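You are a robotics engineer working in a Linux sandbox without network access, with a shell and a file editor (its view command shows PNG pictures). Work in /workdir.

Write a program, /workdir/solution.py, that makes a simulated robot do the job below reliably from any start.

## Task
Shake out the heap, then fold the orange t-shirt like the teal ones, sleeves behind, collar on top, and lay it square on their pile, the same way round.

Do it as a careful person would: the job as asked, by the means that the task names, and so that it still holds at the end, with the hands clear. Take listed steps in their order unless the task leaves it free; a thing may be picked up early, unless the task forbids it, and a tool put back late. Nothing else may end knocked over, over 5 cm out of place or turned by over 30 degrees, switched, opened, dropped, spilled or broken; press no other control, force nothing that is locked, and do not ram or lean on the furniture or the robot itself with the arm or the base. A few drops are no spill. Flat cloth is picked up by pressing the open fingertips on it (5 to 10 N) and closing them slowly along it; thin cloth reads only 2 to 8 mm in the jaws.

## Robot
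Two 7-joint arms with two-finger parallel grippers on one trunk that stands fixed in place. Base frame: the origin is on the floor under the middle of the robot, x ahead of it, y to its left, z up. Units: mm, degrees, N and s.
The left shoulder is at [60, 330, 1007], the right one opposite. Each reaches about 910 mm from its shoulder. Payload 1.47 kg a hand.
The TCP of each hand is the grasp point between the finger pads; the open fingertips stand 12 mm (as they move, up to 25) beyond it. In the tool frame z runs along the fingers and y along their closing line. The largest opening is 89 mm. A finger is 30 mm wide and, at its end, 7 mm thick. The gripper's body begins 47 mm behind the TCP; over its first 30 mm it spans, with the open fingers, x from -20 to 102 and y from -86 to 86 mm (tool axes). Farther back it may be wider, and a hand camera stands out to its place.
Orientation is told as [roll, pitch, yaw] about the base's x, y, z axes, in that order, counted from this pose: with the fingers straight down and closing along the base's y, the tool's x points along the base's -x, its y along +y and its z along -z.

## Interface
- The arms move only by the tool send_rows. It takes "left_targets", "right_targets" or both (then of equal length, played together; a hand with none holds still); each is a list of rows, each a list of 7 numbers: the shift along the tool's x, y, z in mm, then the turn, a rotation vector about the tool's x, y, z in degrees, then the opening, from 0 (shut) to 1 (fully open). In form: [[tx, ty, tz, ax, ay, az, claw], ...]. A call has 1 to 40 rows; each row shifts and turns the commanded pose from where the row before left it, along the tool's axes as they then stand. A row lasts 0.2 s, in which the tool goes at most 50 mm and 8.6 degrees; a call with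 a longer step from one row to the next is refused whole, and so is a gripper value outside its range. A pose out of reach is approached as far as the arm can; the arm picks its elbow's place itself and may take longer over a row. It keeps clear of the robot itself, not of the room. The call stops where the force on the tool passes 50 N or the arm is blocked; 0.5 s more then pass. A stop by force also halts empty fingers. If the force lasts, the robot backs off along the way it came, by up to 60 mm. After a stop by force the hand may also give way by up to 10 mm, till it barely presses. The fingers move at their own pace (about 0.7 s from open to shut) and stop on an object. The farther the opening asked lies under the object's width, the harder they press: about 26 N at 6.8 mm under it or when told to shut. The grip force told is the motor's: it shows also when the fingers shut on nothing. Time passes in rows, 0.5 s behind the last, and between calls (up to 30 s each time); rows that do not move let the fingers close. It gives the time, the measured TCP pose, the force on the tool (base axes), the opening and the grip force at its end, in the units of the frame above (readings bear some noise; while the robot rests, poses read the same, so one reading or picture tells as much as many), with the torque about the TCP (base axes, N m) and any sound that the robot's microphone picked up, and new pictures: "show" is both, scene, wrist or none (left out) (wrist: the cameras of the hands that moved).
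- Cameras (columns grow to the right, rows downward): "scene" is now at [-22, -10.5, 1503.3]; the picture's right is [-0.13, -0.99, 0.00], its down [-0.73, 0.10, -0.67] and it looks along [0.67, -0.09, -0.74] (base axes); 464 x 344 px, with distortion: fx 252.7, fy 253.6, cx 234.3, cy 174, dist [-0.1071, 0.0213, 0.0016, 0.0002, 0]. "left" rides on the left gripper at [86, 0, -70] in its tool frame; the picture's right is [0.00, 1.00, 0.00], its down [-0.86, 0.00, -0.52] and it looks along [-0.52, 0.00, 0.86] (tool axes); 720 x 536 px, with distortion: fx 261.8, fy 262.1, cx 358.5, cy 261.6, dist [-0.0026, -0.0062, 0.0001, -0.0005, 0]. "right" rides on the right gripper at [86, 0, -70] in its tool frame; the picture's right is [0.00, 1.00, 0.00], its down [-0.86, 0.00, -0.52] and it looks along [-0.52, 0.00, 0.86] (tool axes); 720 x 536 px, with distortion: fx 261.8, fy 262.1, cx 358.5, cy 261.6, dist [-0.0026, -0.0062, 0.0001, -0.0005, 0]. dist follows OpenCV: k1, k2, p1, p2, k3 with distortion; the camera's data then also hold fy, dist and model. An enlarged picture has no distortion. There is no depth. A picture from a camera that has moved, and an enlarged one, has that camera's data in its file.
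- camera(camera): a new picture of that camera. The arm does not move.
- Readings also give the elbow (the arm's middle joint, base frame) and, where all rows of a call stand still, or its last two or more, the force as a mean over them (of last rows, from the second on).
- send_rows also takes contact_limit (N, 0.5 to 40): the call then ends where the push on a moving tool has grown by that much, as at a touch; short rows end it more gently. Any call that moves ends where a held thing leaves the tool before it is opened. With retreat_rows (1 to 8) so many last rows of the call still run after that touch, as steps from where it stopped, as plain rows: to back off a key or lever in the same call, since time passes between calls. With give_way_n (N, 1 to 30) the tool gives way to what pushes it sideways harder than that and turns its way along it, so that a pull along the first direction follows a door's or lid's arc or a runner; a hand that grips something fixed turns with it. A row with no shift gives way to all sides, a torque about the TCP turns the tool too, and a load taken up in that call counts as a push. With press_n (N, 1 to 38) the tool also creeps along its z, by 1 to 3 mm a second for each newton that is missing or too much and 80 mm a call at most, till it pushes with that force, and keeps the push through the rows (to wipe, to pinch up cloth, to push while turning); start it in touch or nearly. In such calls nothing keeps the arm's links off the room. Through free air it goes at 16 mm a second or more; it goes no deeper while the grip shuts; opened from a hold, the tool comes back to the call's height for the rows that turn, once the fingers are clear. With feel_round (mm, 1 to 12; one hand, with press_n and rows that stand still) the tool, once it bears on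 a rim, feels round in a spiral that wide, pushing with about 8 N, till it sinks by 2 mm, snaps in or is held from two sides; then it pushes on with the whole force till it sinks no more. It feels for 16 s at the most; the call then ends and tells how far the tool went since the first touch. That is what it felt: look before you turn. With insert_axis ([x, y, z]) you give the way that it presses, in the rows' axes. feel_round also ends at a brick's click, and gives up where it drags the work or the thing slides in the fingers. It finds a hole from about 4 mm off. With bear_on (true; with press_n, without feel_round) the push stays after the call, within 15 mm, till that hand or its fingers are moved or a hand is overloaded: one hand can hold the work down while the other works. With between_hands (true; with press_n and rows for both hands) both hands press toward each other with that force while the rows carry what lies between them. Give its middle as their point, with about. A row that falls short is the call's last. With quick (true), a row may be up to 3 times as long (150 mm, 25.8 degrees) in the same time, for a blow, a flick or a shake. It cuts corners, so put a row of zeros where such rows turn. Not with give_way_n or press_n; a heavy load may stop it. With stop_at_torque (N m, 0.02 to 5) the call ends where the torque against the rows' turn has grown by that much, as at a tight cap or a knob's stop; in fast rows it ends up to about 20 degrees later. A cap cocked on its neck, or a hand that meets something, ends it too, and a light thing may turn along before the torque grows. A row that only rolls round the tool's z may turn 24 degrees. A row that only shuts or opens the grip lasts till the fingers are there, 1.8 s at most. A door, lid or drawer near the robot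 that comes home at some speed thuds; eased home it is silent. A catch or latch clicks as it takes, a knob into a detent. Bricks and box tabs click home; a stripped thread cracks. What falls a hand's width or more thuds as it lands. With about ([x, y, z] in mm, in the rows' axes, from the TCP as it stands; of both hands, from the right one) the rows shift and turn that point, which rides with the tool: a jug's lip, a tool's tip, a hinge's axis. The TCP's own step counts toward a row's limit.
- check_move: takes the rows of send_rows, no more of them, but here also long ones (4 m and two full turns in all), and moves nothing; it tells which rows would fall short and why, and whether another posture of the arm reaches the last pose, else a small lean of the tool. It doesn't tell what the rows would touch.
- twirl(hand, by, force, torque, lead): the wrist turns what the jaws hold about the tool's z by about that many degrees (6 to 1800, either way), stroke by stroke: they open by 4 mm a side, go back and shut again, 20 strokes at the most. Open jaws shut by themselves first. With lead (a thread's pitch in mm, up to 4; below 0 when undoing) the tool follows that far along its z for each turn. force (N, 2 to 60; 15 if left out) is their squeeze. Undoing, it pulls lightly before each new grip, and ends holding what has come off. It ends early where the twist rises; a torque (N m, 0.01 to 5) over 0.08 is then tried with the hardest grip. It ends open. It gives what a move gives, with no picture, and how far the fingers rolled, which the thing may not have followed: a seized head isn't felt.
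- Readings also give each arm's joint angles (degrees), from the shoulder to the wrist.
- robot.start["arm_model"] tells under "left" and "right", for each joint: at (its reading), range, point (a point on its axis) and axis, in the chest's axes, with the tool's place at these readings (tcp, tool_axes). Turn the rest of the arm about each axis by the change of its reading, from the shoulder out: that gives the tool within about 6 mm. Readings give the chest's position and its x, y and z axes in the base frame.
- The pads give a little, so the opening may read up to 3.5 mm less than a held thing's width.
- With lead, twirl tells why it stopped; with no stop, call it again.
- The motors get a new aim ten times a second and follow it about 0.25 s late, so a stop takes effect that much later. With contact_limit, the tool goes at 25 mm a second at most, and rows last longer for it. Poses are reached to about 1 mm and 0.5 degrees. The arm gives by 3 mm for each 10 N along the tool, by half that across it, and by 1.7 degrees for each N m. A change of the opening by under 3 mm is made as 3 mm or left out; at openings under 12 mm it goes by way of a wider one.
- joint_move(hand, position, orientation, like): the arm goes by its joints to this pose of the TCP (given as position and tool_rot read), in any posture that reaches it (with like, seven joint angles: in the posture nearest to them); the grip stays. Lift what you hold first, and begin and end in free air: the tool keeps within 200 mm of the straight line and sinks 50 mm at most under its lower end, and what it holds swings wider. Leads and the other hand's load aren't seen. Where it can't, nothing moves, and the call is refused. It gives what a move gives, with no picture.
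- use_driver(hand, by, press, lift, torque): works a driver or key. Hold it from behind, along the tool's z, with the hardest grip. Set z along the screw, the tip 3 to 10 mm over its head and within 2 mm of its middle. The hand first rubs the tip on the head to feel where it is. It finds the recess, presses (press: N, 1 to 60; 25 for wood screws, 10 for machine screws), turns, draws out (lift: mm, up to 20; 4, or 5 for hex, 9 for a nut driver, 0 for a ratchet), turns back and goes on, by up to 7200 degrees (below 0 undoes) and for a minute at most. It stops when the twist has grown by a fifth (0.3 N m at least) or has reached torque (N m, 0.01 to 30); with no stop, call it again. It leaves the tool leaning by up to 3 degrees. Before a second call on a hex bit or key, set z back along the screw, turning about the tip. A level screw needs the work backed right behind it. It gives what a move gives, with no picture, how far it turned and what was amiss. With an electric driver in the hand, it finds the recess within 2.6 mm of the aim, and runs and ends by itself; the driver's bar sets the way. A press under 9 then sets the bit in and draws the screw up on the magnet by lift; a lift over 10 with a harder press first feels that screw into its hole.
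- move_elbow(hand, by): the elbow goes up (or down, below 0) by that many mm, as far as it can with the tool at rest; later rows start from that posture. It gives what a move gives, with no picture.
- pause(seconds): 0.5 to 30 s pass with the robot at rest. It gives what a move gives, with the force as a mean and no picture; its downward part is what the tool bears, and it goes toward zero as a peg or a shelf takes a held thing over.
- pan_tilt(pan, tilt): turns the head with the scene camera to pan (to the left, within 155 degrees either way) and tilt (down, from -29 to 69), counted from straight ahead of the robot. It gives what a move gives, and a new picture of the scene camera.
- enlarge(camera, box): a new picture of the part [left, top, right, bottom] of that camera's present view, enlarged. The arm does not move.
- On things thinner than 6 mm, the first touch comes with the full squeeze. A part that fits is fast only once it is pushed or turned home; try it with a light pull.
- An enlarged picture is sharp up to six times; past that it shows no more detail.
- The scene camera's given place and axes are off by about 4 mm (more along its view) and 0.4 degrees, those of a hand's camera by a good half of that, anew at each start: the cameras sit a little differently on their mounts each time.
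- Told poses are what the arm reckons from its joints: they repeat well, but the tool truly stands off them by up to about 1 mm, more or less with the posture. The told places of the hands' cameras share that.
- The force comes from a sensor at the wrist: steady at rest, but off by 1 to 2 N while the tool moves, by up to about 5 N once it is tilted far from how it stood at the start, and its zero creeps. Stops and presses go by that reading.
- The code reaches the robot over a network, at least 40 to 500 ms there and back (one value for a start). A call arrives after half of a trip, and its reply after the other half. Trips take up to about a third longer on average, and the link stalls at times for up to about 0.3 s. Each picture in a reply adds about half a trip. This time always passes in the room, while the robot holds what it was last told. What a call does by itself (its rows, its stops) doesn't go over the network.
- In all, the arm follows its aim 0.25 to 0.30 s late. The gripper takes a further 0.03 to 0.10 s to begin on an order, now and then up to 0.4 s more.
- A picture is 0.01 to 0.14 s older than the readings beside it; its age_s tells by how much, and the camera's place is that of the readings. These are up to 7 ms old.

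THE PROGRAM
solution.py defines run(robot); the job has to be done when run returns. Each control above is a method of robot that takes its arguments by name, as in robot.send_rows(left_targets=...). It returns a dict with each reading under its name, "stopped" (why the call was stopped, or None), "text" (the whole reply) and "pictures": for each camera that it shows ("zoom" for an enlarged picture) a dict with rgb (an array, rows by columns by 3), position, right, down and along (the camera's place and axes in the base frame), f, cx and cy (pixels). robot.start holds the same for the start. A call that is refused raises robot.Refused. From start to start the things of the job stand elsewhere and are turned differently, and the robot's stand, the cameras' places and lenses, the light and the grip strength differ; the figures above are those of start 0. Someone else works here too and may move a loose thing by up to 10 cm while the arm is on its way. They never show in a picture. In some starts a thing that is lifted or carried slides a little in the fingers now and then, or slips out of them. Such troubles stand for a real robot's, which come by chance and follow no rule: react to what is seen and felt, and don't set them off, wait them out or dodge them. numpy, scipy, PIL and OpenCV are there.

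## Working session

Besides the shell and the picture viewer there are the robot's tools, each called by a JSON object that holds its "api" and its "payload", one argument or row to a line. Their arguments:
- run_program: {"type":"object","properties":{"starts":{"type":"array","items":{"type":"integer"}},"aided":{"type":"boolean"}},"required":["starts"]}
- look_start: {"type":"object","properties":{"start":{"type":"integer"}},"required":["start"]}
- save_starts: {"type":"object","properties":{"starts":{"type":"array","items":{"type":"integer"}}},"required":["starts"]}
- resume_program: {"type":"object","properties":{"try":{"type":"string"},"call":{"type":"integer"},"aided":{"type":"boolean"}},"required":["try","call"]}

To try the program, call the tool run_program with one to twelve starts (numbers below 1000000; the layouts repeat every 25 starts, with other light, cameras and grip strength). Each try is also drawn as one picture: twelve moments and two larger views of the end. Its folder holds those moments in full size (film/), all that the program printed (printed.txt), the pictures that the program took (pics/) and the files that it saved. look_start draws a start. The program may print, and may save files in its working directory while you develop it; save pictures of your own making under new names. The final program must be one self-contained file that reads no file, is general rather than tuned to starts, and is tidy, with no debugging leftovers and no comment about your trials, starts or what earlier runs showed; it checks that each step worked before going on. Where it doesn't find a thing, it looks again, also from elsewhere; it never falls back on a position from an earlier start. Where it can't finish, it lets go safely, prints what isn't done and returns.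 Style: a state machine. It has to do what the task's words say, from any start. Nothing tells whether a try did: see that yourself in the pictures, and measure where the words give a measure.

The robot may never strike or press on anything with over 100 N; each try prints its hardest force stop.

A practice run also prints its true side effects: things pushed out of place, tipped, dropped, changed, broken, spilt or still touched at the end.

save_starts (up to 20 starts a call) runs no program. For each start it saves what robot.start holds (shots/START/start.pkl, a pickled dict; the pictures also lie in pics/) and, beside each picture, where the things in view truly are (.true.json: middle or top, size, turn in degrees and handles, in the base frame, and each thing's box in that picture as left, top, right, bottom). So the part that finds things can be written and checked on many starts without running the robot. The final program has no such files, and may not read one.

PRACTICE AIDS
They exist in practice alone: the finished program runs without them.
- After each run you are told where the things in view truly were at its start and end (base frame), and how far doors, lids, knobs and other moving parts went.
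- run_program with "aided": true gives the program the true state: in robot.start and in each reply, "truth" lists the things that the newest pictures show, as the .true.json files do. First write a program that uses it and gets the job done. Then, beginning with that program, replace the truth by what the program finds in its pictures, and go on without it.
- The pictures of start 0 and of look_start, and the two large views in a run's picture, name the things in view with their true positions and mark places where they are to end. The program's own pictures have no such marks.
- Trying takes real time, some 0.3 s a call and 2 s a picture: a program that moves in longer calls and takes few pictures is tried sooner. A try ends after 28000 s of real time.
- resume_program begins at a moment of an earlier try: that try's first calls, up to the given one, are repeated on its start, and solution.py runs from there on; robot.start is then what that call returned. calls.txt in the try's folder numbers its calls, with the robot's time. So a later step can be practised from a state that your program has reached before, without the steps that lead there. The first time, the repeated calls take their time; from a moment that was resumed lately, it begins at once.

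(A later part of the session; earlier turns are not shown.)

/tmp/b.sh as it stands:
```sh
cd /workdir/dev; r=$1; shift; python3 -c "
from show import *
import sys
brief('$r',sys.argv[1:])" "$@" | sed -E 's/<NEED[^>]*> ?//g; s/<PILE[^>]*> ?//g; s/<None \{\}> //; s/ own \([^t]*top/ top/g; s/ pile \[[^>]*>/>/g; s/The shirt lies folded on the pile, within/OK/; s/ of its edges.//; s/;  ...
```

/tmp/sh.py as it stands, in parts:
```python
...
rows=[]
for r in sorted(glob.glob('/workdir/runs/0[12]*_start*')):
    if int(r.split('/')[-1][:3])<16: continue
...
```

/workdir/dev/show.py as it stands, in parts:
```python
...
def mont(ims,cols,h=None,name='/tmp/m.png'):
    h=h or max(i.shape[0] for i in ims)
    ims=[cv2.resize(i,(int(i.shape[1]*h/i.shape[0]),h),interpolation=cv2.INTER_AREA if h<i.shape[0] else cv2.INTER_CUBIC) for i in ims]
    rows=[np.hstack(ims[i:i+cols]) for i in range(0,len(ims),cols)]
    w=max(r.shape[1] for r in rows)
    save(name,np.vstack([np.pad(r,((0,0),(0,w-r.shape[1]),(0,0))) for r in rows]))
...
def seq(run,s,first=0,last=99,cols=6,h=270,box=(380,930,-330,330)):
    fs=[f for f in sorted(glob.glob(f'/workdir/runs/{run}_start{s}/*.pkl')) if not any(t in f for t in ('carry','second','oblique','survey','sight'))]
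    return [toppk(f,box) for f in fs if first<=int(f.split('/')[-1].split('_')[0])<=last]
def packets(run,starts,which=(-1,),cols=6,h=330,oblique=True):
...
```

{"api": "run_program", "payload": {
  "starts": [126,128,123,100,101,102,105,107,108,112,114,115],
  "aided": true
}}

```text
start 126: the program ran to its end; ended at 569 s after 224 calls; force stops 0; side effects: none; picture: runs/036_start126/film.png
truly, at the start (base frame, mm): orange t-shirt middle [635.0, -59.0, 772.0], its own corners (two of the hem, then the upper outer ends) [[714.0, -54.0, 741.0], [642.0, -63.0, 741.0], [586.0, 39.0, 741.0], [690.0, -136.0, 741.0]], the middle of its top edge [551.0, -37.0, 745.0], 20% lying open
truly, at the end (base frame, mm): orange t-shirt middle [601.0, 356.0, 800.0], its own corners (two of the hem, then the upper outer ends) [[642.0, 399.0, 791.0], [645.0, 355.0, 789.0], [662.0, 334.0, 790.0], [649.0, 365.0, 802.0]], the middle of its top edge [715.0, 364.0, 783.0], 28% lying open; folded teal t-shirt middle [612.0, 356.0, 771.0], turned -86.0 degrees; folded teal t-shirt middle [626.0, 351.0, 750.0], turned -89.0 degrees; washing basket middle [871.0, -318.0, 780.0], turned 176.0 degrees

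start 128: the program ran to its end; ended at 258 s after 110 calls; force stops 0; side effects: none; picture: runs/036_start128/film.png
truly, at the start (base frame, mm): orange t-shirt middle [635.0, -59.0, 772.0], its own corners (two of the hem, then the upper outer ends) [[714.0, -55.0, 741.0], [642.0, -64.0, 741.0], [586.0, 39.0, 741.0], [690.0, -136.0, 741.0]], the middle of its top edge [551.0, -37.0, 745.0], 20% lying open; folded teal t-shirt middle [619.0, 355.0, 771.0], turned -89.0 degrees; folded teal t-shirt middle [630.0, 347.0, 750.0], turned -92.0 degrees
truly, at the end (base frame, mm): orange t-shirt middle [613.0, 355.0, 799.0], its own corners (two of the hem, then the upper outer ends) [[711.0, 436.0, 789.0], [666.0, 331.0, 789.0], [648.0, 342.0, 799.0], [655.0, 373.0, 797.0]], the middle of its top edge [731.0, 352.0, 783.0], 28% lying open; folded teal t-shirt middle [619.0, 355.0, 771.0], turned -89.0 degrees; washing basket middle [828.0, -339.0, 780.0], turned 179.0 degrees; folded teal t-shirt middle [630.0, 347.0, 750.0], turned -92.0 degrees

start 123: the program ran to its end; ended at 718 s after 311 calls; force stops 0; side effects: none; picture: runs/036_start123/film.png
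truly, at the start (base frame, mm): orange t-shirt middle [641.0, -41.0, 772.0], its own corners (two of the hem, then the upper outer ends) [[562.0, -45.0, 741.0], [634.0, -36.0, 741.0], [690.0, -139.0, 741.0], [586.0, 36.0, 741.0]], the middle of its top edge [725.0, -63.0, 745.0], 21% lying open; folded teal t-shirt middle [648.0, 354.0, 771.0], turned -91.0 degrees; folded teal t-shirt middle [658.0, 344.0, 750.0], turned -94.0 degrees
truly, at the end (base frame, mm): orange t-shirt middle [634.0, 354.0, 799.0], its own corners (two of the hem, then the upper outer ends) [[694.0, 384.0, 791.0], [704.0, 332.0, 786.0], [693.0, 334.0, 798.0], [690.0, 364.0, 795.0]], the middle of its top edge [742.0, 341.0, 786.0], 28% lying open; folded teal t-shirt middle [648.0, 354.0, 771.0], turned -91.0 degrees; folded teal t-shirt middle [658.0, 344.0, 750.0], turned -94.0 degrees; washing basket middle [873.0, -325.0, 780.0], turned -163.0 degrees

start 100: the program ran to its end; ended at 545 s after 218 calls; force stops 0; side effects: none; picture: runs/036_start100/film.png
truly, at the start (base frame, mm): orange t-shirt middle [641.0, -41.0, 772.0], its own corners (two of the hem, then the upper outer ends) [[562.0, -45.0, 741.0], [634.0, -36.0, 741.0], [690.0, -139.0, 741.0], [586.0, 36.0, 741.0]], the middle of its top edge [725.0, -63.0, 745.0], 21% lying open
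truly, at the end (base frame, mm): orange t-shirt middle [618.0, 355.0, 798.0], its own corners (two of the hem, then the upper outer ends) [[680.0, 396.0, 790.0], [650.0, 338.0, 783.0], [663.0, 329.0, 793.0], [663.0, 366.0, 784.0]], the middle of its top edge [741.0, 348.0, 780.0], 30% lying open; folded teal t-shirt middle [623.0, 356.0, 771.0], turned -92.0 degrees; washing basket middle [828.0, -339.0, 780.0], turned -168.0 degrees; folded teal t-shirt middle [633.0, 346.0, 750.0], turned -95.0 degrees

start 101: the program ran to its end; ended at 398 s after 161 calls; force stops 0; side effects: none; picture: runs/036_start101/film.png
truly, at the start (base frame, mm): orange t-shirt middle [635.0, -59.0, 772.0], its own corners (two of the hem, then the upper outer ends) [[714.0, -55.0, 741.0], [642.0, -64.0, 741.0], [586.0, 39.0, 741.0], [690.0, -136.0, 741.0]], the middle of its top edge [551.0, -37.0, 745.0], 20% lying open
truly, at the end (base frame, mm): orange t-shirt middle [605.0, 357.0, 800.0], its own corners (two of the hem, then the upper outer ends) [[684.0, 414.0, 787.0], [667.0, 350.0, 790.0], [624.0, 381.0, 791.0], [628.0, 371.0, 817.0]], the middle of its top edge [717.0, 357.0, 783.0], 27% lying open; folded teal t-shirt middle [612.0, 356.0, 771.0], turned -86.0 degrees; folded teal t-shirt middle [626.0, 351.0, 750.0], turned -89.0 degrees; washing basket middle [871.0, -318.0, 780.0], turned 176.0 degrees

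start 102: the program ran to its end; ended at 512 s after 182 calls; force stops 0; side effects: none; picture: runs/036_start102/film.png
truly, at the start (base frame, mm): orange t-shirt middle [635.0, -59.0, 772.0], its own corners (two of the hem, then the upper outer ends) [[714.0, -55.0, 741.0], [642.0, -64.0, 741.0], [586.0, 39.0, 741.0], [690.0, -136.0, 741.0]], the middle of its top edge [551.0, -37.0, 745.0], 20% lying open
truly, at the end (base frame, mm): orange t-shirt middle [632.0, 320.0, 799.0], its own corners (two of the hem, then the upper outer ends) [[707.0, 364.0, 788.0], [687.0, 327.0, 783.0], [664.0, 320.0, 782.0], [664.0, 356.0, 791.0]], the middle of its top edge [746.0, 331.0, 783.0], 27% lying open; folded teal t-shirt middle [643.0, 319.0, 771.0], turned -81.0 degrees; folded teal t-shirt middle [657.0, 326.0, 750.0], turned -80.0 degrees; washing basket middle [893.0, -334.0, 780.0], turned -171.0 degrees

start 105: the program ran to its end; ended at 366 s after 136 calls; force stops 0; side effects: none; picture: runs/036_start105/film.png
truly, at the start (base frame, mm): orange t-shirt middle [641.0, -41.0, 772.0], its own corners (two of the hem, then the upper outer ends) [[562.0, -45.0, 741.0], [634.0, -36.0, 741.0], [690.0, -139.0, 741.0], [586.0, 36.0, 741.0]], the middle of its top edge [725.0, -63.0, 745.0], 21% lying open
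truly, at the end (base frame, mm): orange t-shirt middle [624.0, 348.0, 798.0], its own corners (two of the hem, then the upper outer ends) [[690.0, 389.0, 792.0], [671.0, 319.0, 787.0], [681.0, 323.0, 782.0], [662.0, 350.0, 790.0]], the middle of its top edge [748.0, 353.0, 781.0], 29% lying open; folded teal t-shirt middle [632.0, 348.0, 771.0], turned -92.0 degrees; folded teal t-shirt middle [645.0, 345.0, 750.0], turned -92.0 degrees; washing basket middle [850.0, -337.0, 780.0], turned -175.0 degrees

start 107: the program ran to its end; ended at 366 s after 155 calls; force stops 0; side effects: none; picture: runs/036_start107/film.png
truly, at the start (base frame, mm): orange t-shirt middle [641.0, -41.0, 772.0], its own corners (two of the hem, then the upper outer ends) [[562.0, -45.0, 741.0], [634.0, -36.0, 741.0], [690.0, -139.0, 741.0], [586.0, 36.0, 741.0]], the middle of its top edge [725.0, -63.0, 745.0], 21% lying open
truly, at the end (base frame, mm): orange t-shirt middle [625.0, 353.0, 799.0], its own corners (two of the hem, then the upper outer ends) [[673.0, 389.0, 785.0], [664.0, 322.0, 790.0], [683.0, 342.0, 783.0], [666.0, 358.0, 783.0]], the middle of its top edge [751.0, 345.0, 777.0], 29% lying open; folded teal t-shirt middle [633.0, 353.0, 771.0], turned -91.0 degrees; folded teal t-shirt middle [643.0, 344.0, 750.0], turned -94.0 degrees; washing basket middle [890.0, -333.0, 780.0], turned -177.0 degrees

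start 108: the program ran to its end; ended at 561 s after 226 calls; force stops 0; side effects: none; picture: runs/036_start108/film.png
truly, at the start (base frame, mm): orange t-shirt middle [641.0, -41.0, 772.0], its own corners (two of the hem, then the upper outer ends) [[562.0, -45.0, 741.0], [634.0, -36.0, 741.0], [690.0, -139.0, 741.0], [586.0, 36.0, 741.0]], the middle of its top edge [725.0, -63.0, 745.0], 21% lying open; folded teal t-shirt middle [605.0, 353.0, 771.0], turned -97.0 degrees; folded teal t-shirt middle [614.0, 338.0, 750.0], turned -100.0 degrees
truly, at the end (base frame, mm): orange t-shirt middle [597.0, 353.0, 798.0], its own corners (two of the hem, then the upper outer ends) [[662.0, 374.0, 791.0], [641.0, 290.0, 801.0], [656.0, 336.0, 783.0], [633.0, 364.0, 791.0]], the middle of its top edge [712.0, 340.0, 783.0], 28% lying open; folded teal t-shirt middle [605.0, 354.0, 771.0], turned -97.0 degrees; folded teal t-shirt middle [614.0, 338.0, 750.0], turned -100.0 degrees; washing basket middle [917.0, -343.0, 780.0], turned 180.0 degrees

start 112: the program ran to its end; ended at 709 s after 284 calls; force stops 0; side effects: none; picture: runs/036_start112/film.png
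truly, at the start (base frame, mm): orange t-shirt middle [641.0, -41.0, 772.0], its own corners (two of the hem, then the upper outer ends) [[562.0, -45.0, 741.0], [634.0, -36.0, 741.0], [690.0, -139.0, 741.0], [586.0, 36.0, 741.0]], the middle of its top edge [725.0, -63.0, 745.0], 21% lying open
truly, at the end (base frame, mm): orange t-shirt middle [628.0, 90.0, 753.0], its own corners (two of the hem, then the upper outer ends) [[474.0, -58.0, 742.0], [786.0, -59.0, 747.0], [811.0, 165.0, 742.0], [499.0, 84.0, 741.0]], the middle of its top edge [631.0, 126.0, 742.0], 55% lying open; washing basket middle [872.0, -325.0, 780.0], turned 174.0 degrees

start 114: the program ran to its end; ended at 559 s after 242 calls; force stops 0; side effects: none; picture: runs/036_start114/film.png
truly, at the start (base frame, mm): orange t-shirt middle [641.0, -41.0, 772.0], its own corners (two of the hem, then the upper outer ends) [[562.0, -45.0, 741.0], [634.0, -36.0, 741.0], [690.0, -139.0, 741.0], [586.0, 36.0, 741.0]], the middle of its top edge [725.0, -63.0, 745.0], 21% lying open; folded teal t-shirt middle [668.0, 350.0, 771.0], turned -75.0 degrees; folded teal t-shirt middle [681.0, 351.0, 750.0], turned -78.0 degrees
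truly, at the end (base frame, mm): orange t-shirt middle [650.0, 315.0, 800.0], its own corners (two of the hem, then the upper outer ends) [[735.0, 368.0, 789.0], [697.0, 295.0, 786.0], [691.0, 300.0, 800.0], [678.0, 331.0, 788.0]], the middle of its top edge [768.0, 317.0, 783.0], 27% lying open; folded teal t-shirt middle [665.0, 315.0, 771.0], turned -88.0 degrees; folded teal t-shirt middle [680.0, 316.0, 750.0], turned -88.0 degrees; washing basket middle [855.0, -368.0, 780.0], turned 177.0 degrees

start 115: the program ran to its end; ended at 702 s after 282 calls; force stops 0; side effects: none; picture: runs/036_start115/film.png
truly, at the start (base frame, mm): orange t-shirt middle [641.0, -41.0, 772.0], its own corners (two of the hem, then the upper outer ends) [[562.0, -45.0, 741.0], [634.0, -36.0, 741.0], [690.0, -139.0, 741.0], [586.0, 36.0, 741.0]], the middle of its top edge [725.0, -63.0, 745.0], 21% lying open; folded teal t-shirt middle [642.0, 356.0, 771.0], turned -87.0 degrees; folded teal t-shirt middle [653.0, 349.0, 750.0], turned -90.0 degrees
truly, at the end (base frame, mm): orange t-shirt middle [577.0, -6.0, 747.0], its own corners (two of the hem, then the upper outer ends) [[774.0, 160.0, 742.0], [788.0, -132.0, 743.0], [493.0, -207.0, 758.0], [485.0, 211.0, 741.0]], the middle of its top edge [546.0, -24.0, 746.0], 73% lying open; folded teal t-shirt middle [638.0, 343.0, 771.0], turned -93.0 degrees; folded teal t-shirt middle [650.0, 340.0, 750.0], turned -93.0 degrees
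```

```bash
cd /workdir; W=1700 /tmp/b.sh 036 126 128 123 100 101 102 105 107 108 112 114 115; python3 /tmp/sh.py v | sed 's/sh://g' | grep '^036'; cd dev; python3 -c "
from show import *
ims=[]
packets('036',[126,128,123,100,101,102,105,107,108,114],cols=8,h=260)"
```

```text
<126 {}> survey sh spread spread <OFF 6> tuck tuck stack inspect <FINAL (-106, -84) (-101, 80) (101, -105) (106, 88) w 164 193 neck (113, -9) top 823.0> <inspect: the shirt is not square on the pile (18 mm off)> fetch recover sh sh sh spread <OFF -6> tuck tuck stack inspect <FINAL (-104, -86) (-107, 87) (106, -87) (98, 88) w 173 175 neck (103, 0) top 830.0> <OK 7 mm>
<128 {}> survey sh spread spread <OFF 4> tuck tuck stack inspect <FINAL (-105, -78) (-101, 75) (107, -91) (98, 92) w 153 183 neck (111, -4) top 825.0> <OK 10 mm>
<123 {}> survey sh spread <OFF 6> tuck tuck stack inspect <FINAL (-112, -83) (-117, 74) (98, -93) (100, 91) w 157 184 neck (106, 1) top 824.0> <inspect: the shirt is not square on the pile (18 mm off)> fetch recover sh fetch recover sh sh sh sh sh sh sh spread <OFF -1> tuck tuck stack inspect <FINAL (-106, -81) (-118, 81) (89, -103) (91, 86) w 162 189 neck (94, -11) top 827.0> <inspect: the shirt on the pile is not smooth> fetch <dev time limit>
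<100 {'slips': [('lift_and_shake<sh', ['left'], 0.8)]}> survey sh <INJECT ('lift_and_shake<sh', ['left'], 0.8)> <sh: no cloth in the left hand> recover sh spread <OFF 6> tuck tuck sh sh ['stopped in row 4 (right hand): the held thing left the tool'] <sh: no cloth in the right hand> recover sh sh sh spread <OFF 3> tuck tuck stack inspect <FINAL (-105, -78) (-105, 81) (111, -100) (102, 92) w 159 192 neck (118, -3) top 823.0> <OK 14 mm>
<101 {'slips': [('lift_and_shake<spread', ['left', 'right'], 0.4, 'quick')]}> survey sh spread <INJECT ('lift_and_shake<spread', ['left', 'right'], 0.4, 'quick')> <spread: no cloth in the left and right hand> recover sh sh spread spread <OFF 2> tuck tuck stack inspect <FINAL (-103, -77) (-103, 75) (107, -87) (102, 79) w 152 166 neck (104, -6) top 829.0> <OK 10 mm>
<102 {'slips': [('turn', ['left'], 0.45)]}> survey sh spread <INJECT ('turn', ['left'], 0.45)> <spread: no cloth in the left hand> recover sh sh sh spread spread <OFF 4> tuck tuck nudge sight_pile stack inspect <FINAL (-101, -88) (-105, 81) (112, -77) (93, 90) w 169 167 neck (103, -4) top 826.0> <OK 6 mm>
<105 {'slips': [('draw_out<spread', ['right'], 0.55)]}> survey sh spread <spread: the shirt does not hang from both hem corners> sh spread <INJECT ('draw_out<spread', ['right'], 0.55)> <OFF 4> tuck tuck nudge sight_pile stack inspect <FINAL (-99, -85) (-107, 80) (108, -95) (105, 97) w 165 192 neck (115, 9) top 826.0> <OK 10 mm>
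<107 {'slips': [('tuck', ['right'], 0.4)]}> survey sh spread <OFF 8> tuck <INJECT ('tuck', ['right'], 0.4)> <tuck: no cloth in the right hand> recover ['left row 4 (row 4: MEET; short by 13.0 mm and 0.0 degrees)'] ['right row 8 (row 8: MEET; short by 6.0 mm and 0.0 degrees)'] sh sh spread <OFF -4> tuck tuck stack inspect <FINAL (-104, -90) (-105, 88) (117, -80) (109, 82) w 178 162 neck (118, -5) top 824.0> <OK 11 mm>
<108 {'slips': [('stack', ['right'], 0.7)]}> survey sh spread <OFF 3> tuck tuck stack <INJECT ('stack', ['right'], 0.7)> <stack: no cloth in the right hand> recover sh sh sh sh sh spread <OFF 2> tuck tuck stack inspect <FINAL (-108, -78) (-103, 89) (98, -97) (108, 76) w 167 173 neck (107, 0) top 823.0> <OK 9 mm>
<112 {'slips': [('lay_on_pile', ['left'], 0.9)]}> survey sh spread <spread: no cloth in the left hand> recover sh sh sh sh spread <OFF 2> tuck tuck nudge sight_pile stack <INJECT ('lay_on_pile', ['left'], 0.9)> <stack: no cloth in the left hand> recover <recover: it found no way there; nothing moved> let_go recover fetch recover sh sh sh sh spread <dev time limit>
<114 {'slips': [('lay_on_pile', ['left', 'right'], 0.7)]}> survey sh spread <OFF 5> tuck tuck nudge sight_pile stack <INJECT ('lay_on_pile', ['left', 'right'], 0.7)> <stack: no cloth in the left and right hand> recover fetch recover sh sh sh spread spread <OFF -3> tuck tuck stack inspect <FINAL (-111, -79) (-108, 77) (105, -83) (95, 85) w 156 168 neck (103, -1) top 827.0> <OK 10 mm>
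<115 {'fail_first': True}> survey sh spread <OFF 11> tuck tuck nudge sight_pile stack inspect <FINAL (-101, -86) (-110, 82) (106, -105) (110, 95) w 168 200 neck (115, 19) top 819.0> <inspect: the collar is not in the middle of the pile> fetch recover sh sh sh spread <OFF -5> tuck tuck stack inspect <FINAL (-103, -85) (-109, 83) (104, -87) (120, 84) w 168 171 neck (114, 8) top 820.0> <inspect: the shirt on the pile is not smooth> fetch recover sh sh sh <dev time limit>
```

View /tmp/m.png

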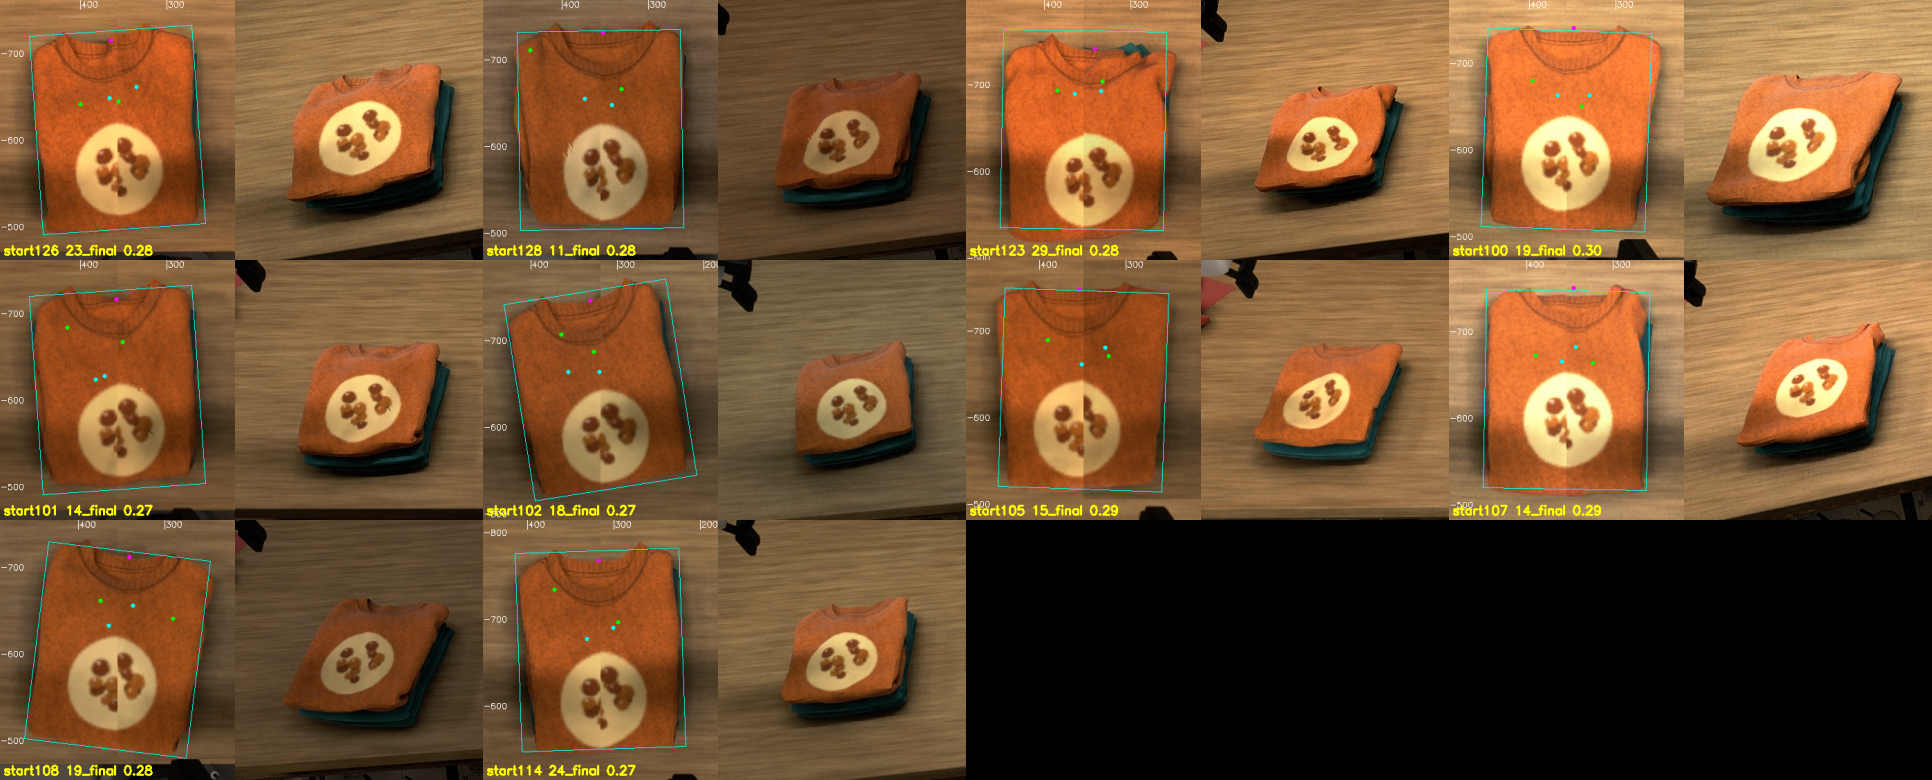

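```bash
cd /workdir; sed -i "s#runs/0\[12\]\*_start\*#runs/0[1-9]*_start*#" /tmp/sh.py; python3 /tmp/sh.py v | sed 's/sh://g' | grep '^036'; cd dev; python3 -c "
from show import *
mont(seq('036',105,4,5)+seq('036',112,4,5)+seq('036',100,6,9)+seq('036',123,11,21),7,270)"; grep -B3 -A3 'find_front' ../runs/036_start100/log.txt | grep -E 'find_front|strip|==' | head -12 | cut -c1-200
```

```text
036/100 sh? sS/384/308 sp:Hh/270/426 T T HN/388/220 sh? sN/289/416 sh/471/328 sS/465/318 sp:Hh/293/426 T T S
036/101 Ss/409/276 sp? SH/508/284 Ss/457/332 sp:hH/321/429 sp:Hh/300/422 T T S
036/102 Ss/402/282 sp:hH/294/434 NH/419/232 SH/494/262 Ss/462/336 sp:hH/292/422 sp:Hh/301/412 T T S
036/105 sS/419/294 sp:Hh/247/432 sS/459/362 sp:Hh/288/434 T T S
036/107 sS/406/290 sp:Hh/282/418 T HS/451/212 sS/436/318 sp:Hh/289/428 T T S
036/108 sS/466/306 sp:Hh/313/430 T T S .N/229/254 hS/326/394 sS/352/346 sh/475/332 sS/452/310 sp:Hh/290/432 T T S
036/112 sS/466/290 sp? Nh/405/238 .S/270/380 sh/406/270 sS/432/320 sp:Hh/309/408 T T S F .s/272/180 .N/252/194 .s/369/302 Ss/386/352 sp:hH/286/410
036/114 sS/403/276 sp:Hh/288/424 T T S F .s/336/170 Hs/332/410 Ss/411/328 sp:hH/292/416 sp:Hh/297/408 T T S
036/115 sS/422/296 sp:Hh/290/428 T T S F Nh/433/248 Hh/259/434 sS/415/304 sp:Hh/281/434 T T S F Nh/400/246 Hh/270/434 sS/380/384
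036/123 sS/470/292 sp:Hh/288/418 T T S F NH/363/288 F Nh/414/226 N./370/288 ../274/408 .N/414/272 .N/255/290 HS/413/294 sS/392/364 sp:Hh/281/424 T T S F
036/126 Ss/394/262 sp:hH/298/398 sp:Hh/299/402 T T S F NH/416/206 sH/318/426 sS/400/338 sp:Hh/305/418 T T S
036/128 Ss/404/252 sp:hH/296/418 sp:Hh/300/418 T T S
   find_front None
== shake_out table 739.4000761542776
   find_front None
== shake_out table 739.4000761542776
   find_front None
== spread table 739.4000761542776
   find_front Frame(origin=array([703.73, -12.48]), along=array([ 1.  , -0.07]))
   strip [-157, -157, -157, -156, -156, -154, -153, -152, -195, -216, -190, -172, -141] [157, 157, 156, 157, 157, 159, 159, 156, 193, 208, 217, 146, 115]
== tuck table 739.4000761542776
   find_front Frame(origin=array([710.77,  10.23]), along=array([ 1.  , -0.06]))
   strip [-152, -152, -154, -154, -154, -153, -153, -153, -206, -227, -201, -175, -139] [90, 88, 84, 83, 82, 81, 79, 78, 76, 77, 77, 78, 81]
== tuck table 739.4000761542776
```

View /tmp/m.png

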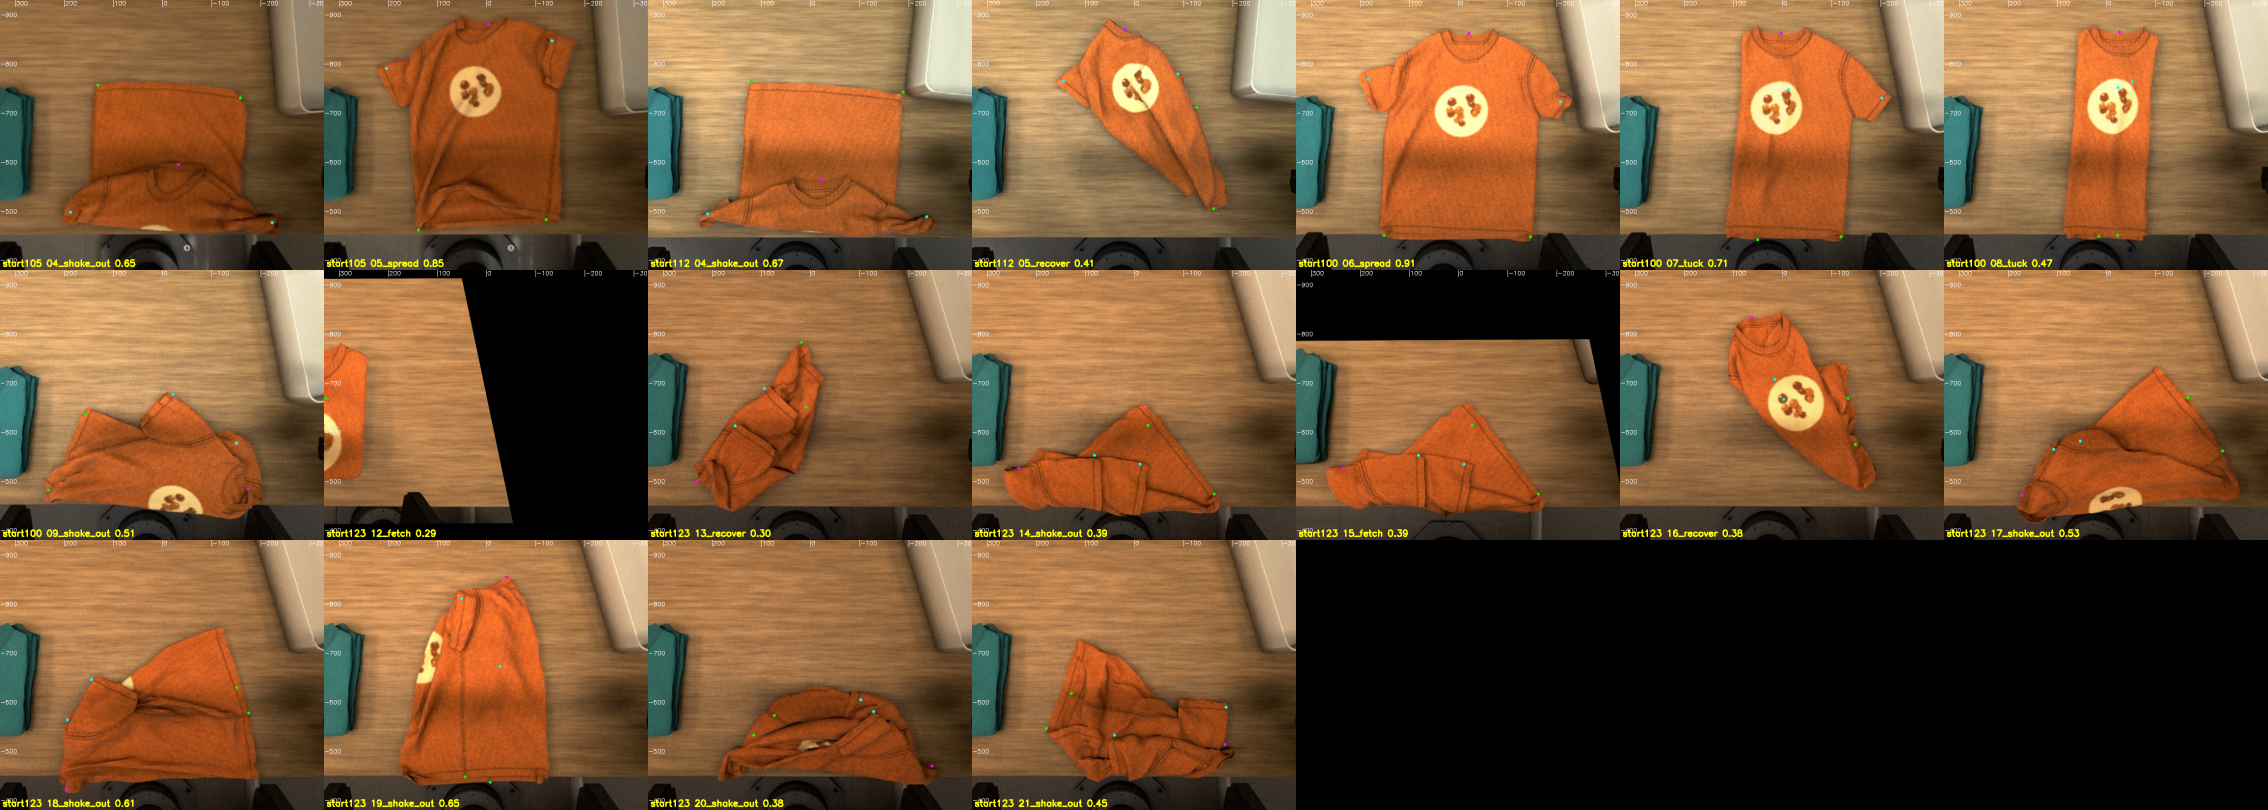

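```bash
cd /workdir; for s in 105 112 108 107; do echo "--- $s"; awk '/^== spread/{n++} n==1' runs/036_start$s/log.txt | head -24 | sed -E 's/ e-?[0-9]+ q\[[^]]*\]//g' | cut -c1-170; grep -m1 find_hem runs/036_start$s/log.txt; done; cat runs/036_start112/printed.txt | head
```

```text
--- 105
== spread table 739.6
#43 take<spread t=104.9 w=418 l [755, 105, 840] op31.1 F[0.2, 0.0, -0.1] | r [744, -122, 838] op32.4 F[0.3, 0.1, 0.4]
     T [[757, 131, 751], [731, -159, 745], [477, -224, 757], [498, 187, 741]] [595.0, -33.0, 755.0] 0.65 781.0
   still [754.73 106.27] 0.86 0.03
   still [ 743.68 -122.36] 0.57 0.0
#44 pinch<take<spread t=108.1 w=426 l [755, 109, 752] op31.1 F[0.2, -0.2, 0.3] | r [744, -124, 751] op32.4 F[0.4, 0.1, 0.0]
     T [[757, 131, 752], [731, -160, 745], [478, -224, 757], [498, 187, 741]] [595.0, -33.0, 755.0] 0.65 780.0
#45 press<pinch<take<spread t=109.5 w=434 l [755, 107, 746] op31.1 F[0.1, 0.2, 2.7] | r [745, -122, 745] op32.4 F[-0.5, -0.7, 5.0]
     T [[755, 128, 752], [732, -158, 745], [477, -224, 757], [498, 187, 741]] [595.0, -33.0, 755.0] 0.65 781.0
#46 press<pinch<take<spread t=111.0 w=443 l [756, 106, 745] op31.1 F[-0.5, 0.8, 5.4] | r [745, -122, 745] op32.4 F[-0.1, -0.5, 6.3]
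     T [[756, 127, 753], [732, -158, 745], [477, -224, 757], [498, 187, 741]] [595.0, -33.0, 755.0] 0.65 780.0
#47 pinch<take<spread t=112.8 w=458 l [742, 105, 745] op2.0 F[1.6, -0.6, 6.1] | r [731, -121, 745] op1.6 F[1.7, -0.1, 5.4]
     T [[740, 128, 750], [732, -156, 747], [477, -225, 757], [498, 187, 741]] [596.0, -33.0, 755.0] 0.64 780.0
#48 lift_and_shake<spread t=116.9 w=491 l [618, 106, 1191] op2.0 F[0.5, -0.2, -0.6] | r [618, -105, 1192] op1.6 F[0.5, 0.0, -0.3]
     T [[615, 128, 1200], [633, -102, 1175], [669, -146, 829], [633, 172, 856]] [625.0, 8.0, 774.0] 0.18 1203.0
#49 lift_and_shake<spread t=119.1 w=507 l [619, 128, 1192] op2.0 F[0.3, -0.7, -0.2] | r [619, -126, 1193] op1.6 F[0.2, 0.8, -0.3]
     T [[616, 150, 1201], [633, -119, 1180], [657, -135, 828], [621, 181, 856]] [613.0, 9.0, 780.0] 0.19 1204.0
#50 lift_and_shake<spread t=121.1 w=522 l [618, 125, 1282] op2.0 F[0.1, -0.5, -0.3] | r [620, -124, 1280] op1.6 F[0.7, 0.5, -0.4]
     T [[614, 147, 1289], [635, -118, 1266], [666, -135, 915], [628, 177, 943]] [612.0, 11.0, 866.0] 0.18 1292.0
#51 lift_and_shake<spread t=124.2 w=539 l [621, 123, 1178] op2.0 F[0.0, -0.1, -0.1] | r [620, -124, 1180] op1.6 F[0.3, 0.6, -0.6]
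     T [[617, 146, 1185], [634, -118, 1166], [662, -147, 814], [630, 168, 837]] [612.0, 2.0, 763.0] 0.19 1188.0
   find_hanging Hanging(depth=432.0, middle=14.292992047713717, print_seen=False)
spread: the shirt does not hang from both hem corners
#52 draw_out<draw_out_loosely<spread t=131.0 w=588 l [485, 119, 749] op2.0 F[0.7, -0.4, 0.5] | r [485, -130, 748] op1.6 F[0.8, 0.4, 0.1]
   find_hem Hem(corners=[array([ 743.19, -132.08]), array([753.19, 118.6 ])], inward=array([-1.  ,  0.05]))
--- 112
== spread table 740.4000380771678
#42 take<spread t=97.8 w=496 l [755, 93, 841] op31.2 F[-0.4, 0.3, 1.1] | r [737, -184, 841] op31.9 F[-0.3, -0.2, 0.0]
     T [[766, 120, 750], [743, -189, 742], [489, -237, 754], [495, 209, 742]] [564.0, -23.0, 746.0] 0.67 774.0
   still [754.48  94.07] 0.94 0.03
   still [ 736.26 -183.99] 0.92 0.04
#43 pinch<take<spread t=100.7 w=503 l [754, 98, 754] op31.2 F[0.0, -0.1, 0.8] | r [735, -180, 754] op31.9 F[-0.3, -0.4, -0.1]
     T [[767, 120, 750], [743, -189, 742], [489, -237, 754], [495, 209, 742]] [564.0, -23.0, 746.0] 0.67 774.0
#44 press<pinch<take<spread t=102.1 w=512 l [755, 95, 748] op31.2 F[-0.2, 0.7, 3.9] | r [736, -183, 746] op32.4 F[-0.3, 0.4, 2.6]
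     T [[767, 119, 749], [743, -191, 742], [489, -237, 754], [495, 209, 742]] [564.0, -23.0, 746.0] 0.67 774.0
#45 press<pinch<take<spread t=103.5 w=521 l [755, 95, 748] op31.7 F[-0.3, 1.3, 5.9] | r [737, -183, 746] op32.9 F[-1.5, 1.1, 6.5]
     T [[766, 119, 749], [743, -191, 742], [489, -237, 754], [495, 209, 742]] [564.0, -23.0, 746.0] 0.67 774.0
#46 pinch<take<spread t=105.3 w=534 l [743, 94, 748] op7.2 F[2.0, -0.1, 6.6] | r [724, -184, 746] op2.4 F[1.6, -0.8, 6.7]
     T [[743, 120, 749], [727, -188, 749], [491, -238, 753], [498, 207, 742]] [566.0, -24.0, 746.0] 0.66 773.0
#47 lift_and_shake<spread t=109.3 w=564 l [617, 125, 1194] op7.7 F[-0.1, -0.2, 0.0] | r [618, -125, 1194] op2.4 F[-0.3, -0.3, -0.8]
     T [[617, 148, 1202], [619, -131, 1195], [648, -128, 863], [587, 204, 854]] [624.0, -1.0, 784.0] 0.17 1209.0
#48 lift_and_shake<spread t=111.8 w=580 l [618, 156, 1193] op0.0 F[-0.2, -0.1, 0.4] | r [619, -155, 1193] op2.4 F[-0.3, -0.6, -0.9]
     T [[557, -120, 919], [619, -161, 1194], [548, -221, 875], [619, -111, 744]] [665.0, -280.0, 793.0] 0.13 1208.0
spread: no cloth in the left hand
== recover table 740.4000380771678
#49 withdraw<recover t=114.5 w=593 l [617, 226, 1194] op36.0 F[0.0, -0.1, 0.3] | r [619, -155, 1193] op2.4 F[-0.3, -0.4, -0.9]
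     T [[573, -99, 919], [619, -160, 1194], [549, -145, 862], [672, -58, 741]] [583.0, -222.0, 774.0] 0.13 1208.0
#50 park<withdraw<recover t=117.2 w=603 l [600, 220, 1000] op36.0 F[0.2, 0.1, 0.6] | r [619, -155, 1193] op2.4 F[-0.3, -0.4, -1.0]
     T [[573, -99, 919], [619, -160, 1195], [549, -144, 862], [672, -58, 741]] [582.0, -221.0, 774.0] 0.13 1208.0
#51 draw_aslant<recover t=125.6 w=650 l [600, 220, 1000] op36.0 F[0.1, 0.1, 0.5] | r [516, -171, 755] op2.4 F[-0.2, -0.4, -0.3]
   find_hem Hem(corners=[array([ 733.02, -172.21]), array([753.35, 106.15])], inward=array([-1.  ,  0.08]))
--- 108
== spread table 739.6
#43 take<spread t=91.2 w=387 l [769, 94, 840] op30.8 F[-0.1, 0.2, 0.2] | r [751, -183, 838] op32.5 F[0.1, 0.2, 0.1]
     T [[771, 119, 750], [751, -190, 742], [483, -239, 747], [493, 210, 744]] [571.0, -24.0, 746.0] 0.67 774.0
   still [768.54  94.39] 0.96 0.04
   still [ 750.74 -183.32] 0.59 0.01
#44 pinch<take<spread t=94.6 w=399 l [767, 98, 751] op30.8 F[0.0, 0.1, 0.1] | r [750, -182, 750] op32.5 F[-0.2, 0.1, -0.6]
     T [[771, 120, 749], [751, -190, 742], [483, -239, 747], [493, 210, 744]] [571.0, -24.0, 746.0] 0.67 774.0
#45 press<pinch<take<spread t=95.9 w=408 l [768, 94, 746] op30.8 F[-0.1, 0.7, 3.6] | r [751, -183, 744] op32.8 F[-0.9, 0.8, 4.5]
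     T [[772, 117, 749], [752, -192, 743], [483, -239, 747], [493, 210, 744]] [571.0, -24.0, 746.0] 0.68 774.0
#46 pinch<take<spread t=97.6 w=423 l [755, 93, 745] op3.2 F[1.7, -0.1, 5.3] | r [739, -184, 744] op2.5 F[1.7, 0.0, 5.9]
     T [[751, 110, 748], [741, -189, 746], [484, -240, 747], [496, 209, 744]] [573.0, -24.0, 746.0] 0.67 774.0
#47 lift_and_shake<spread t=101.5 w=456 l [618, 126, 1192] op3.2 F[0.2, -0.1, -0.1] | r [618, -124, 1193] op2.0 F[0.2, 0.3, -0.6]
     T [[616, 142, 1199], [618, -130, 1193], [647, -148, 842], [649, 194, 865]] [630.0, 24.0, 773.0] 0.17 1202.0
#48 lift_and_shake<spread t=104.0 w=472 l [619, 159, 1192] op3.2 F[-0.1, -1.6, -0.1] | r [619, -158, 1193] op2.0 F[0.2, 1.8, -0.3]
     T [[617, 176, 1199], [619, -159, 1192], [640, -159, 843], [647, 204, 862]] [615.0, 23.0, 783.0] 0.12 1203.0
#49 lift_and_shake<spread t=105.9 w=483 l [620, 156, 1281] op2.8 F[0.3, -1.2, -0.5] | r [620, -156, 1280] op2.0 F[0.1, 1.1, -0.7]
     T [[617, 173, 1287], [620, -157, 1279], [645, -158, 929], [653, 201, 949]] [615.0, 25.0, 869.0] 0.12 1290.0
#50 lift_and_shake<spread t=108.1 w=494 l [619, 157, 1180] op2.8 F[-0.3, -1.0, 0.0] | r [619, -156, 1179] op2.0 F[0.0, 1.5, -0.1]
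     T [[616, 174, 1186], [620, -156, 1179], [646, -160, 829], [652, 203, 843]] [610.0, 25.0, 768.0] 0.12 1189.0
   find_hanging Hanging(depth=430.0, middle=16.761076316399908, print_seen=False)
#51 draw_out<spread t=114.7 w=537 l [463, 164, 748] op2.8 F[0.6, -0.9, 0.2] | r [463, -147, 749] op2.5 F[0.5, 1.2, 1.2]
     T [[462, 181, 756], [464, -147, 748], [766, -171, 741], [770, 252, 741]] [871.0, 27.0, 742.0] 0.91 774.0
#52 release<draw_out<spread t=117.1 w=548 l [425, 164, 838] op26.8 F[-0.2, 0.2, 0.1] | r [425, -147, 838] op26.5 F[-0.1, -0.4, -0.3]
     T [[454, 179, 751], [454, -132, 751], [766, -171, 741], [770, 252, 741]] [871.0, 27.0, 742.0] 0.93 774.0
   find_hem Hem(corners=[array([ 748.01, -173.97]), array([765.08, 106.26])], inward=array([-1.  ,  0.07]))
--- 107
== spread table 739.3000761542776
#43 take<spread t=89.5 w=362 l [752, 115, 838] op30.7 F[-0.6, 0.5, -0.4] | r [738, -148, 836] op31.4 F[-0.2, -0.4, -0.7]
     T [[764, 141, 751], [746, -163, 745], [503, -220, 741], [498, 194, 751]] [595.0, -32.0, 764.0] 0.65 786.0
   still [752.97 114.89] 0.96 0.04
   still [ 738.29 -147.63] 0.8 0.0
#44 pinch<take<spread t=92.8 w=374 l [753, 117, 752] op30.7 F[-0.6, 0.8, -0.1] | r [738, -148, 748] op31.4 F[-0.3, -0.4, -0.6]
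     T [[764, 142, 751], [745, -163, 750], [503, -220, 741], [498, 194, 751]] [595.0, -32.0, 765.0] 0.65 786.0
#45 press<pinch<take<spread t=94.1 w=383 l [754, 115, 745] op30.7 F[-1.2, 1.5, 3.7] | r [740, -147, 742] op31.8 F[-1.1, -1.0, 4.3]
     T [[763, 140, 752], [745, -164, 749], [503, -220, 741], [498, 194, 751]] [595.0, -32.0, 764.0] 0.65 786.0
#46 pinch<take<spread t=95.7 w=398 l [741, 114, 745] op3.0 F[0.9, 0.9, 5.9] | r [727, -146, 742] op2.2 F[1.5, -0.6, 5.7]
     T [[739, 135, 752], [728, -155, 751], [503, -221, 741], [500, 193, 751]] [597.0, -33.0, 764.0] 0.64 786.0
#47 lift_and_shake<spread t=99.1 w=426 l [617, 118, 1194] op3.0 F[-1.0, -0.1, -0.7] | r [617, -117, 1193] op2.2 F[0.1, -0.3, -1.4]
     T [[613, 137, 1205], [615, -126, 1202], [614, -186, 853], [595, 204, 878]] [603.0, 3.0, 785.0] 0.18 1210.0
#48 lift_and_shake<spread t=101.3 w=440 l [617, 143, 1193] op3.0 F[-1.4, -1.5, -0.3] | r [618, -144, 1193] op2.2 F[-0.5, 1.1, -1.1]
     T [[613, 163, 1204], [616, -152, 1202], [630, -190, 853], [625, 210, 874]] [617.0, 2.0, 792.0] 0.12 1210.0
#49 lift_and_shake<spread t=102.5 w=449 l [621, 141, 1280] op3.0 F[-1.6, -1.1, -0.4] | r [620, -141, 1279] op2.2 F[-0.5, 0.2, -1.1]
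     T [[615, 161, 1290], [617, -150, 1287], [633, -187, 936], [631, 211, 959]] [617.0, 1.0, 875.0] 0.12 1294.0
#50 lift_and_shake<spread t=104.7 w=466 l [619, 141, 1179] op3.0 F[-1.6, -1.0, -0.2] | r [620, -141, 1180] op2.2 F[-0.9, 0.3, -0.9]
     T [[613, 161, 1189], [616, -150, 1188], [638, -190, 838], [631, 209, 855]] [610.0, 2.0, 773.0] 0.12 1195.0
   find_hanging Hanging(depth=418.0, middle=10.49693624964493, print_seen=False)
#51 draw_out<spread t=111.1 w=521 l [462, 149, 749] op3.0 F[0.0, -0.7, 2.4] | r [461, -132, 748] op2.2 F[0.2, 0.5, -0.1]
     T [[460, 167, 764], [461, -139, 757], [757, -175, 743], [712, 209, 741]] [852.0, 19.0, 742.0] 0.86 774.0
#52 release<draw_out<spread t=113.5 w=536 l [423, 150, 837] op25.9 F[-0.7, -0.1, -0.5] | r [423, -132, 837] op26.6 F[-0.1, -0.2, -0.8]
     T [[424, 162, 741], [443, -140, 745], [757, -175, 743], [712, 209, 741]] [852.0, 19.0, 742.0] 0.9 774.0
   find_hem Hem(corners=[array([ 738.1 , -151.24]), array([751.44, 127.36])], inward=array([-1.  ,  0.05]))
```

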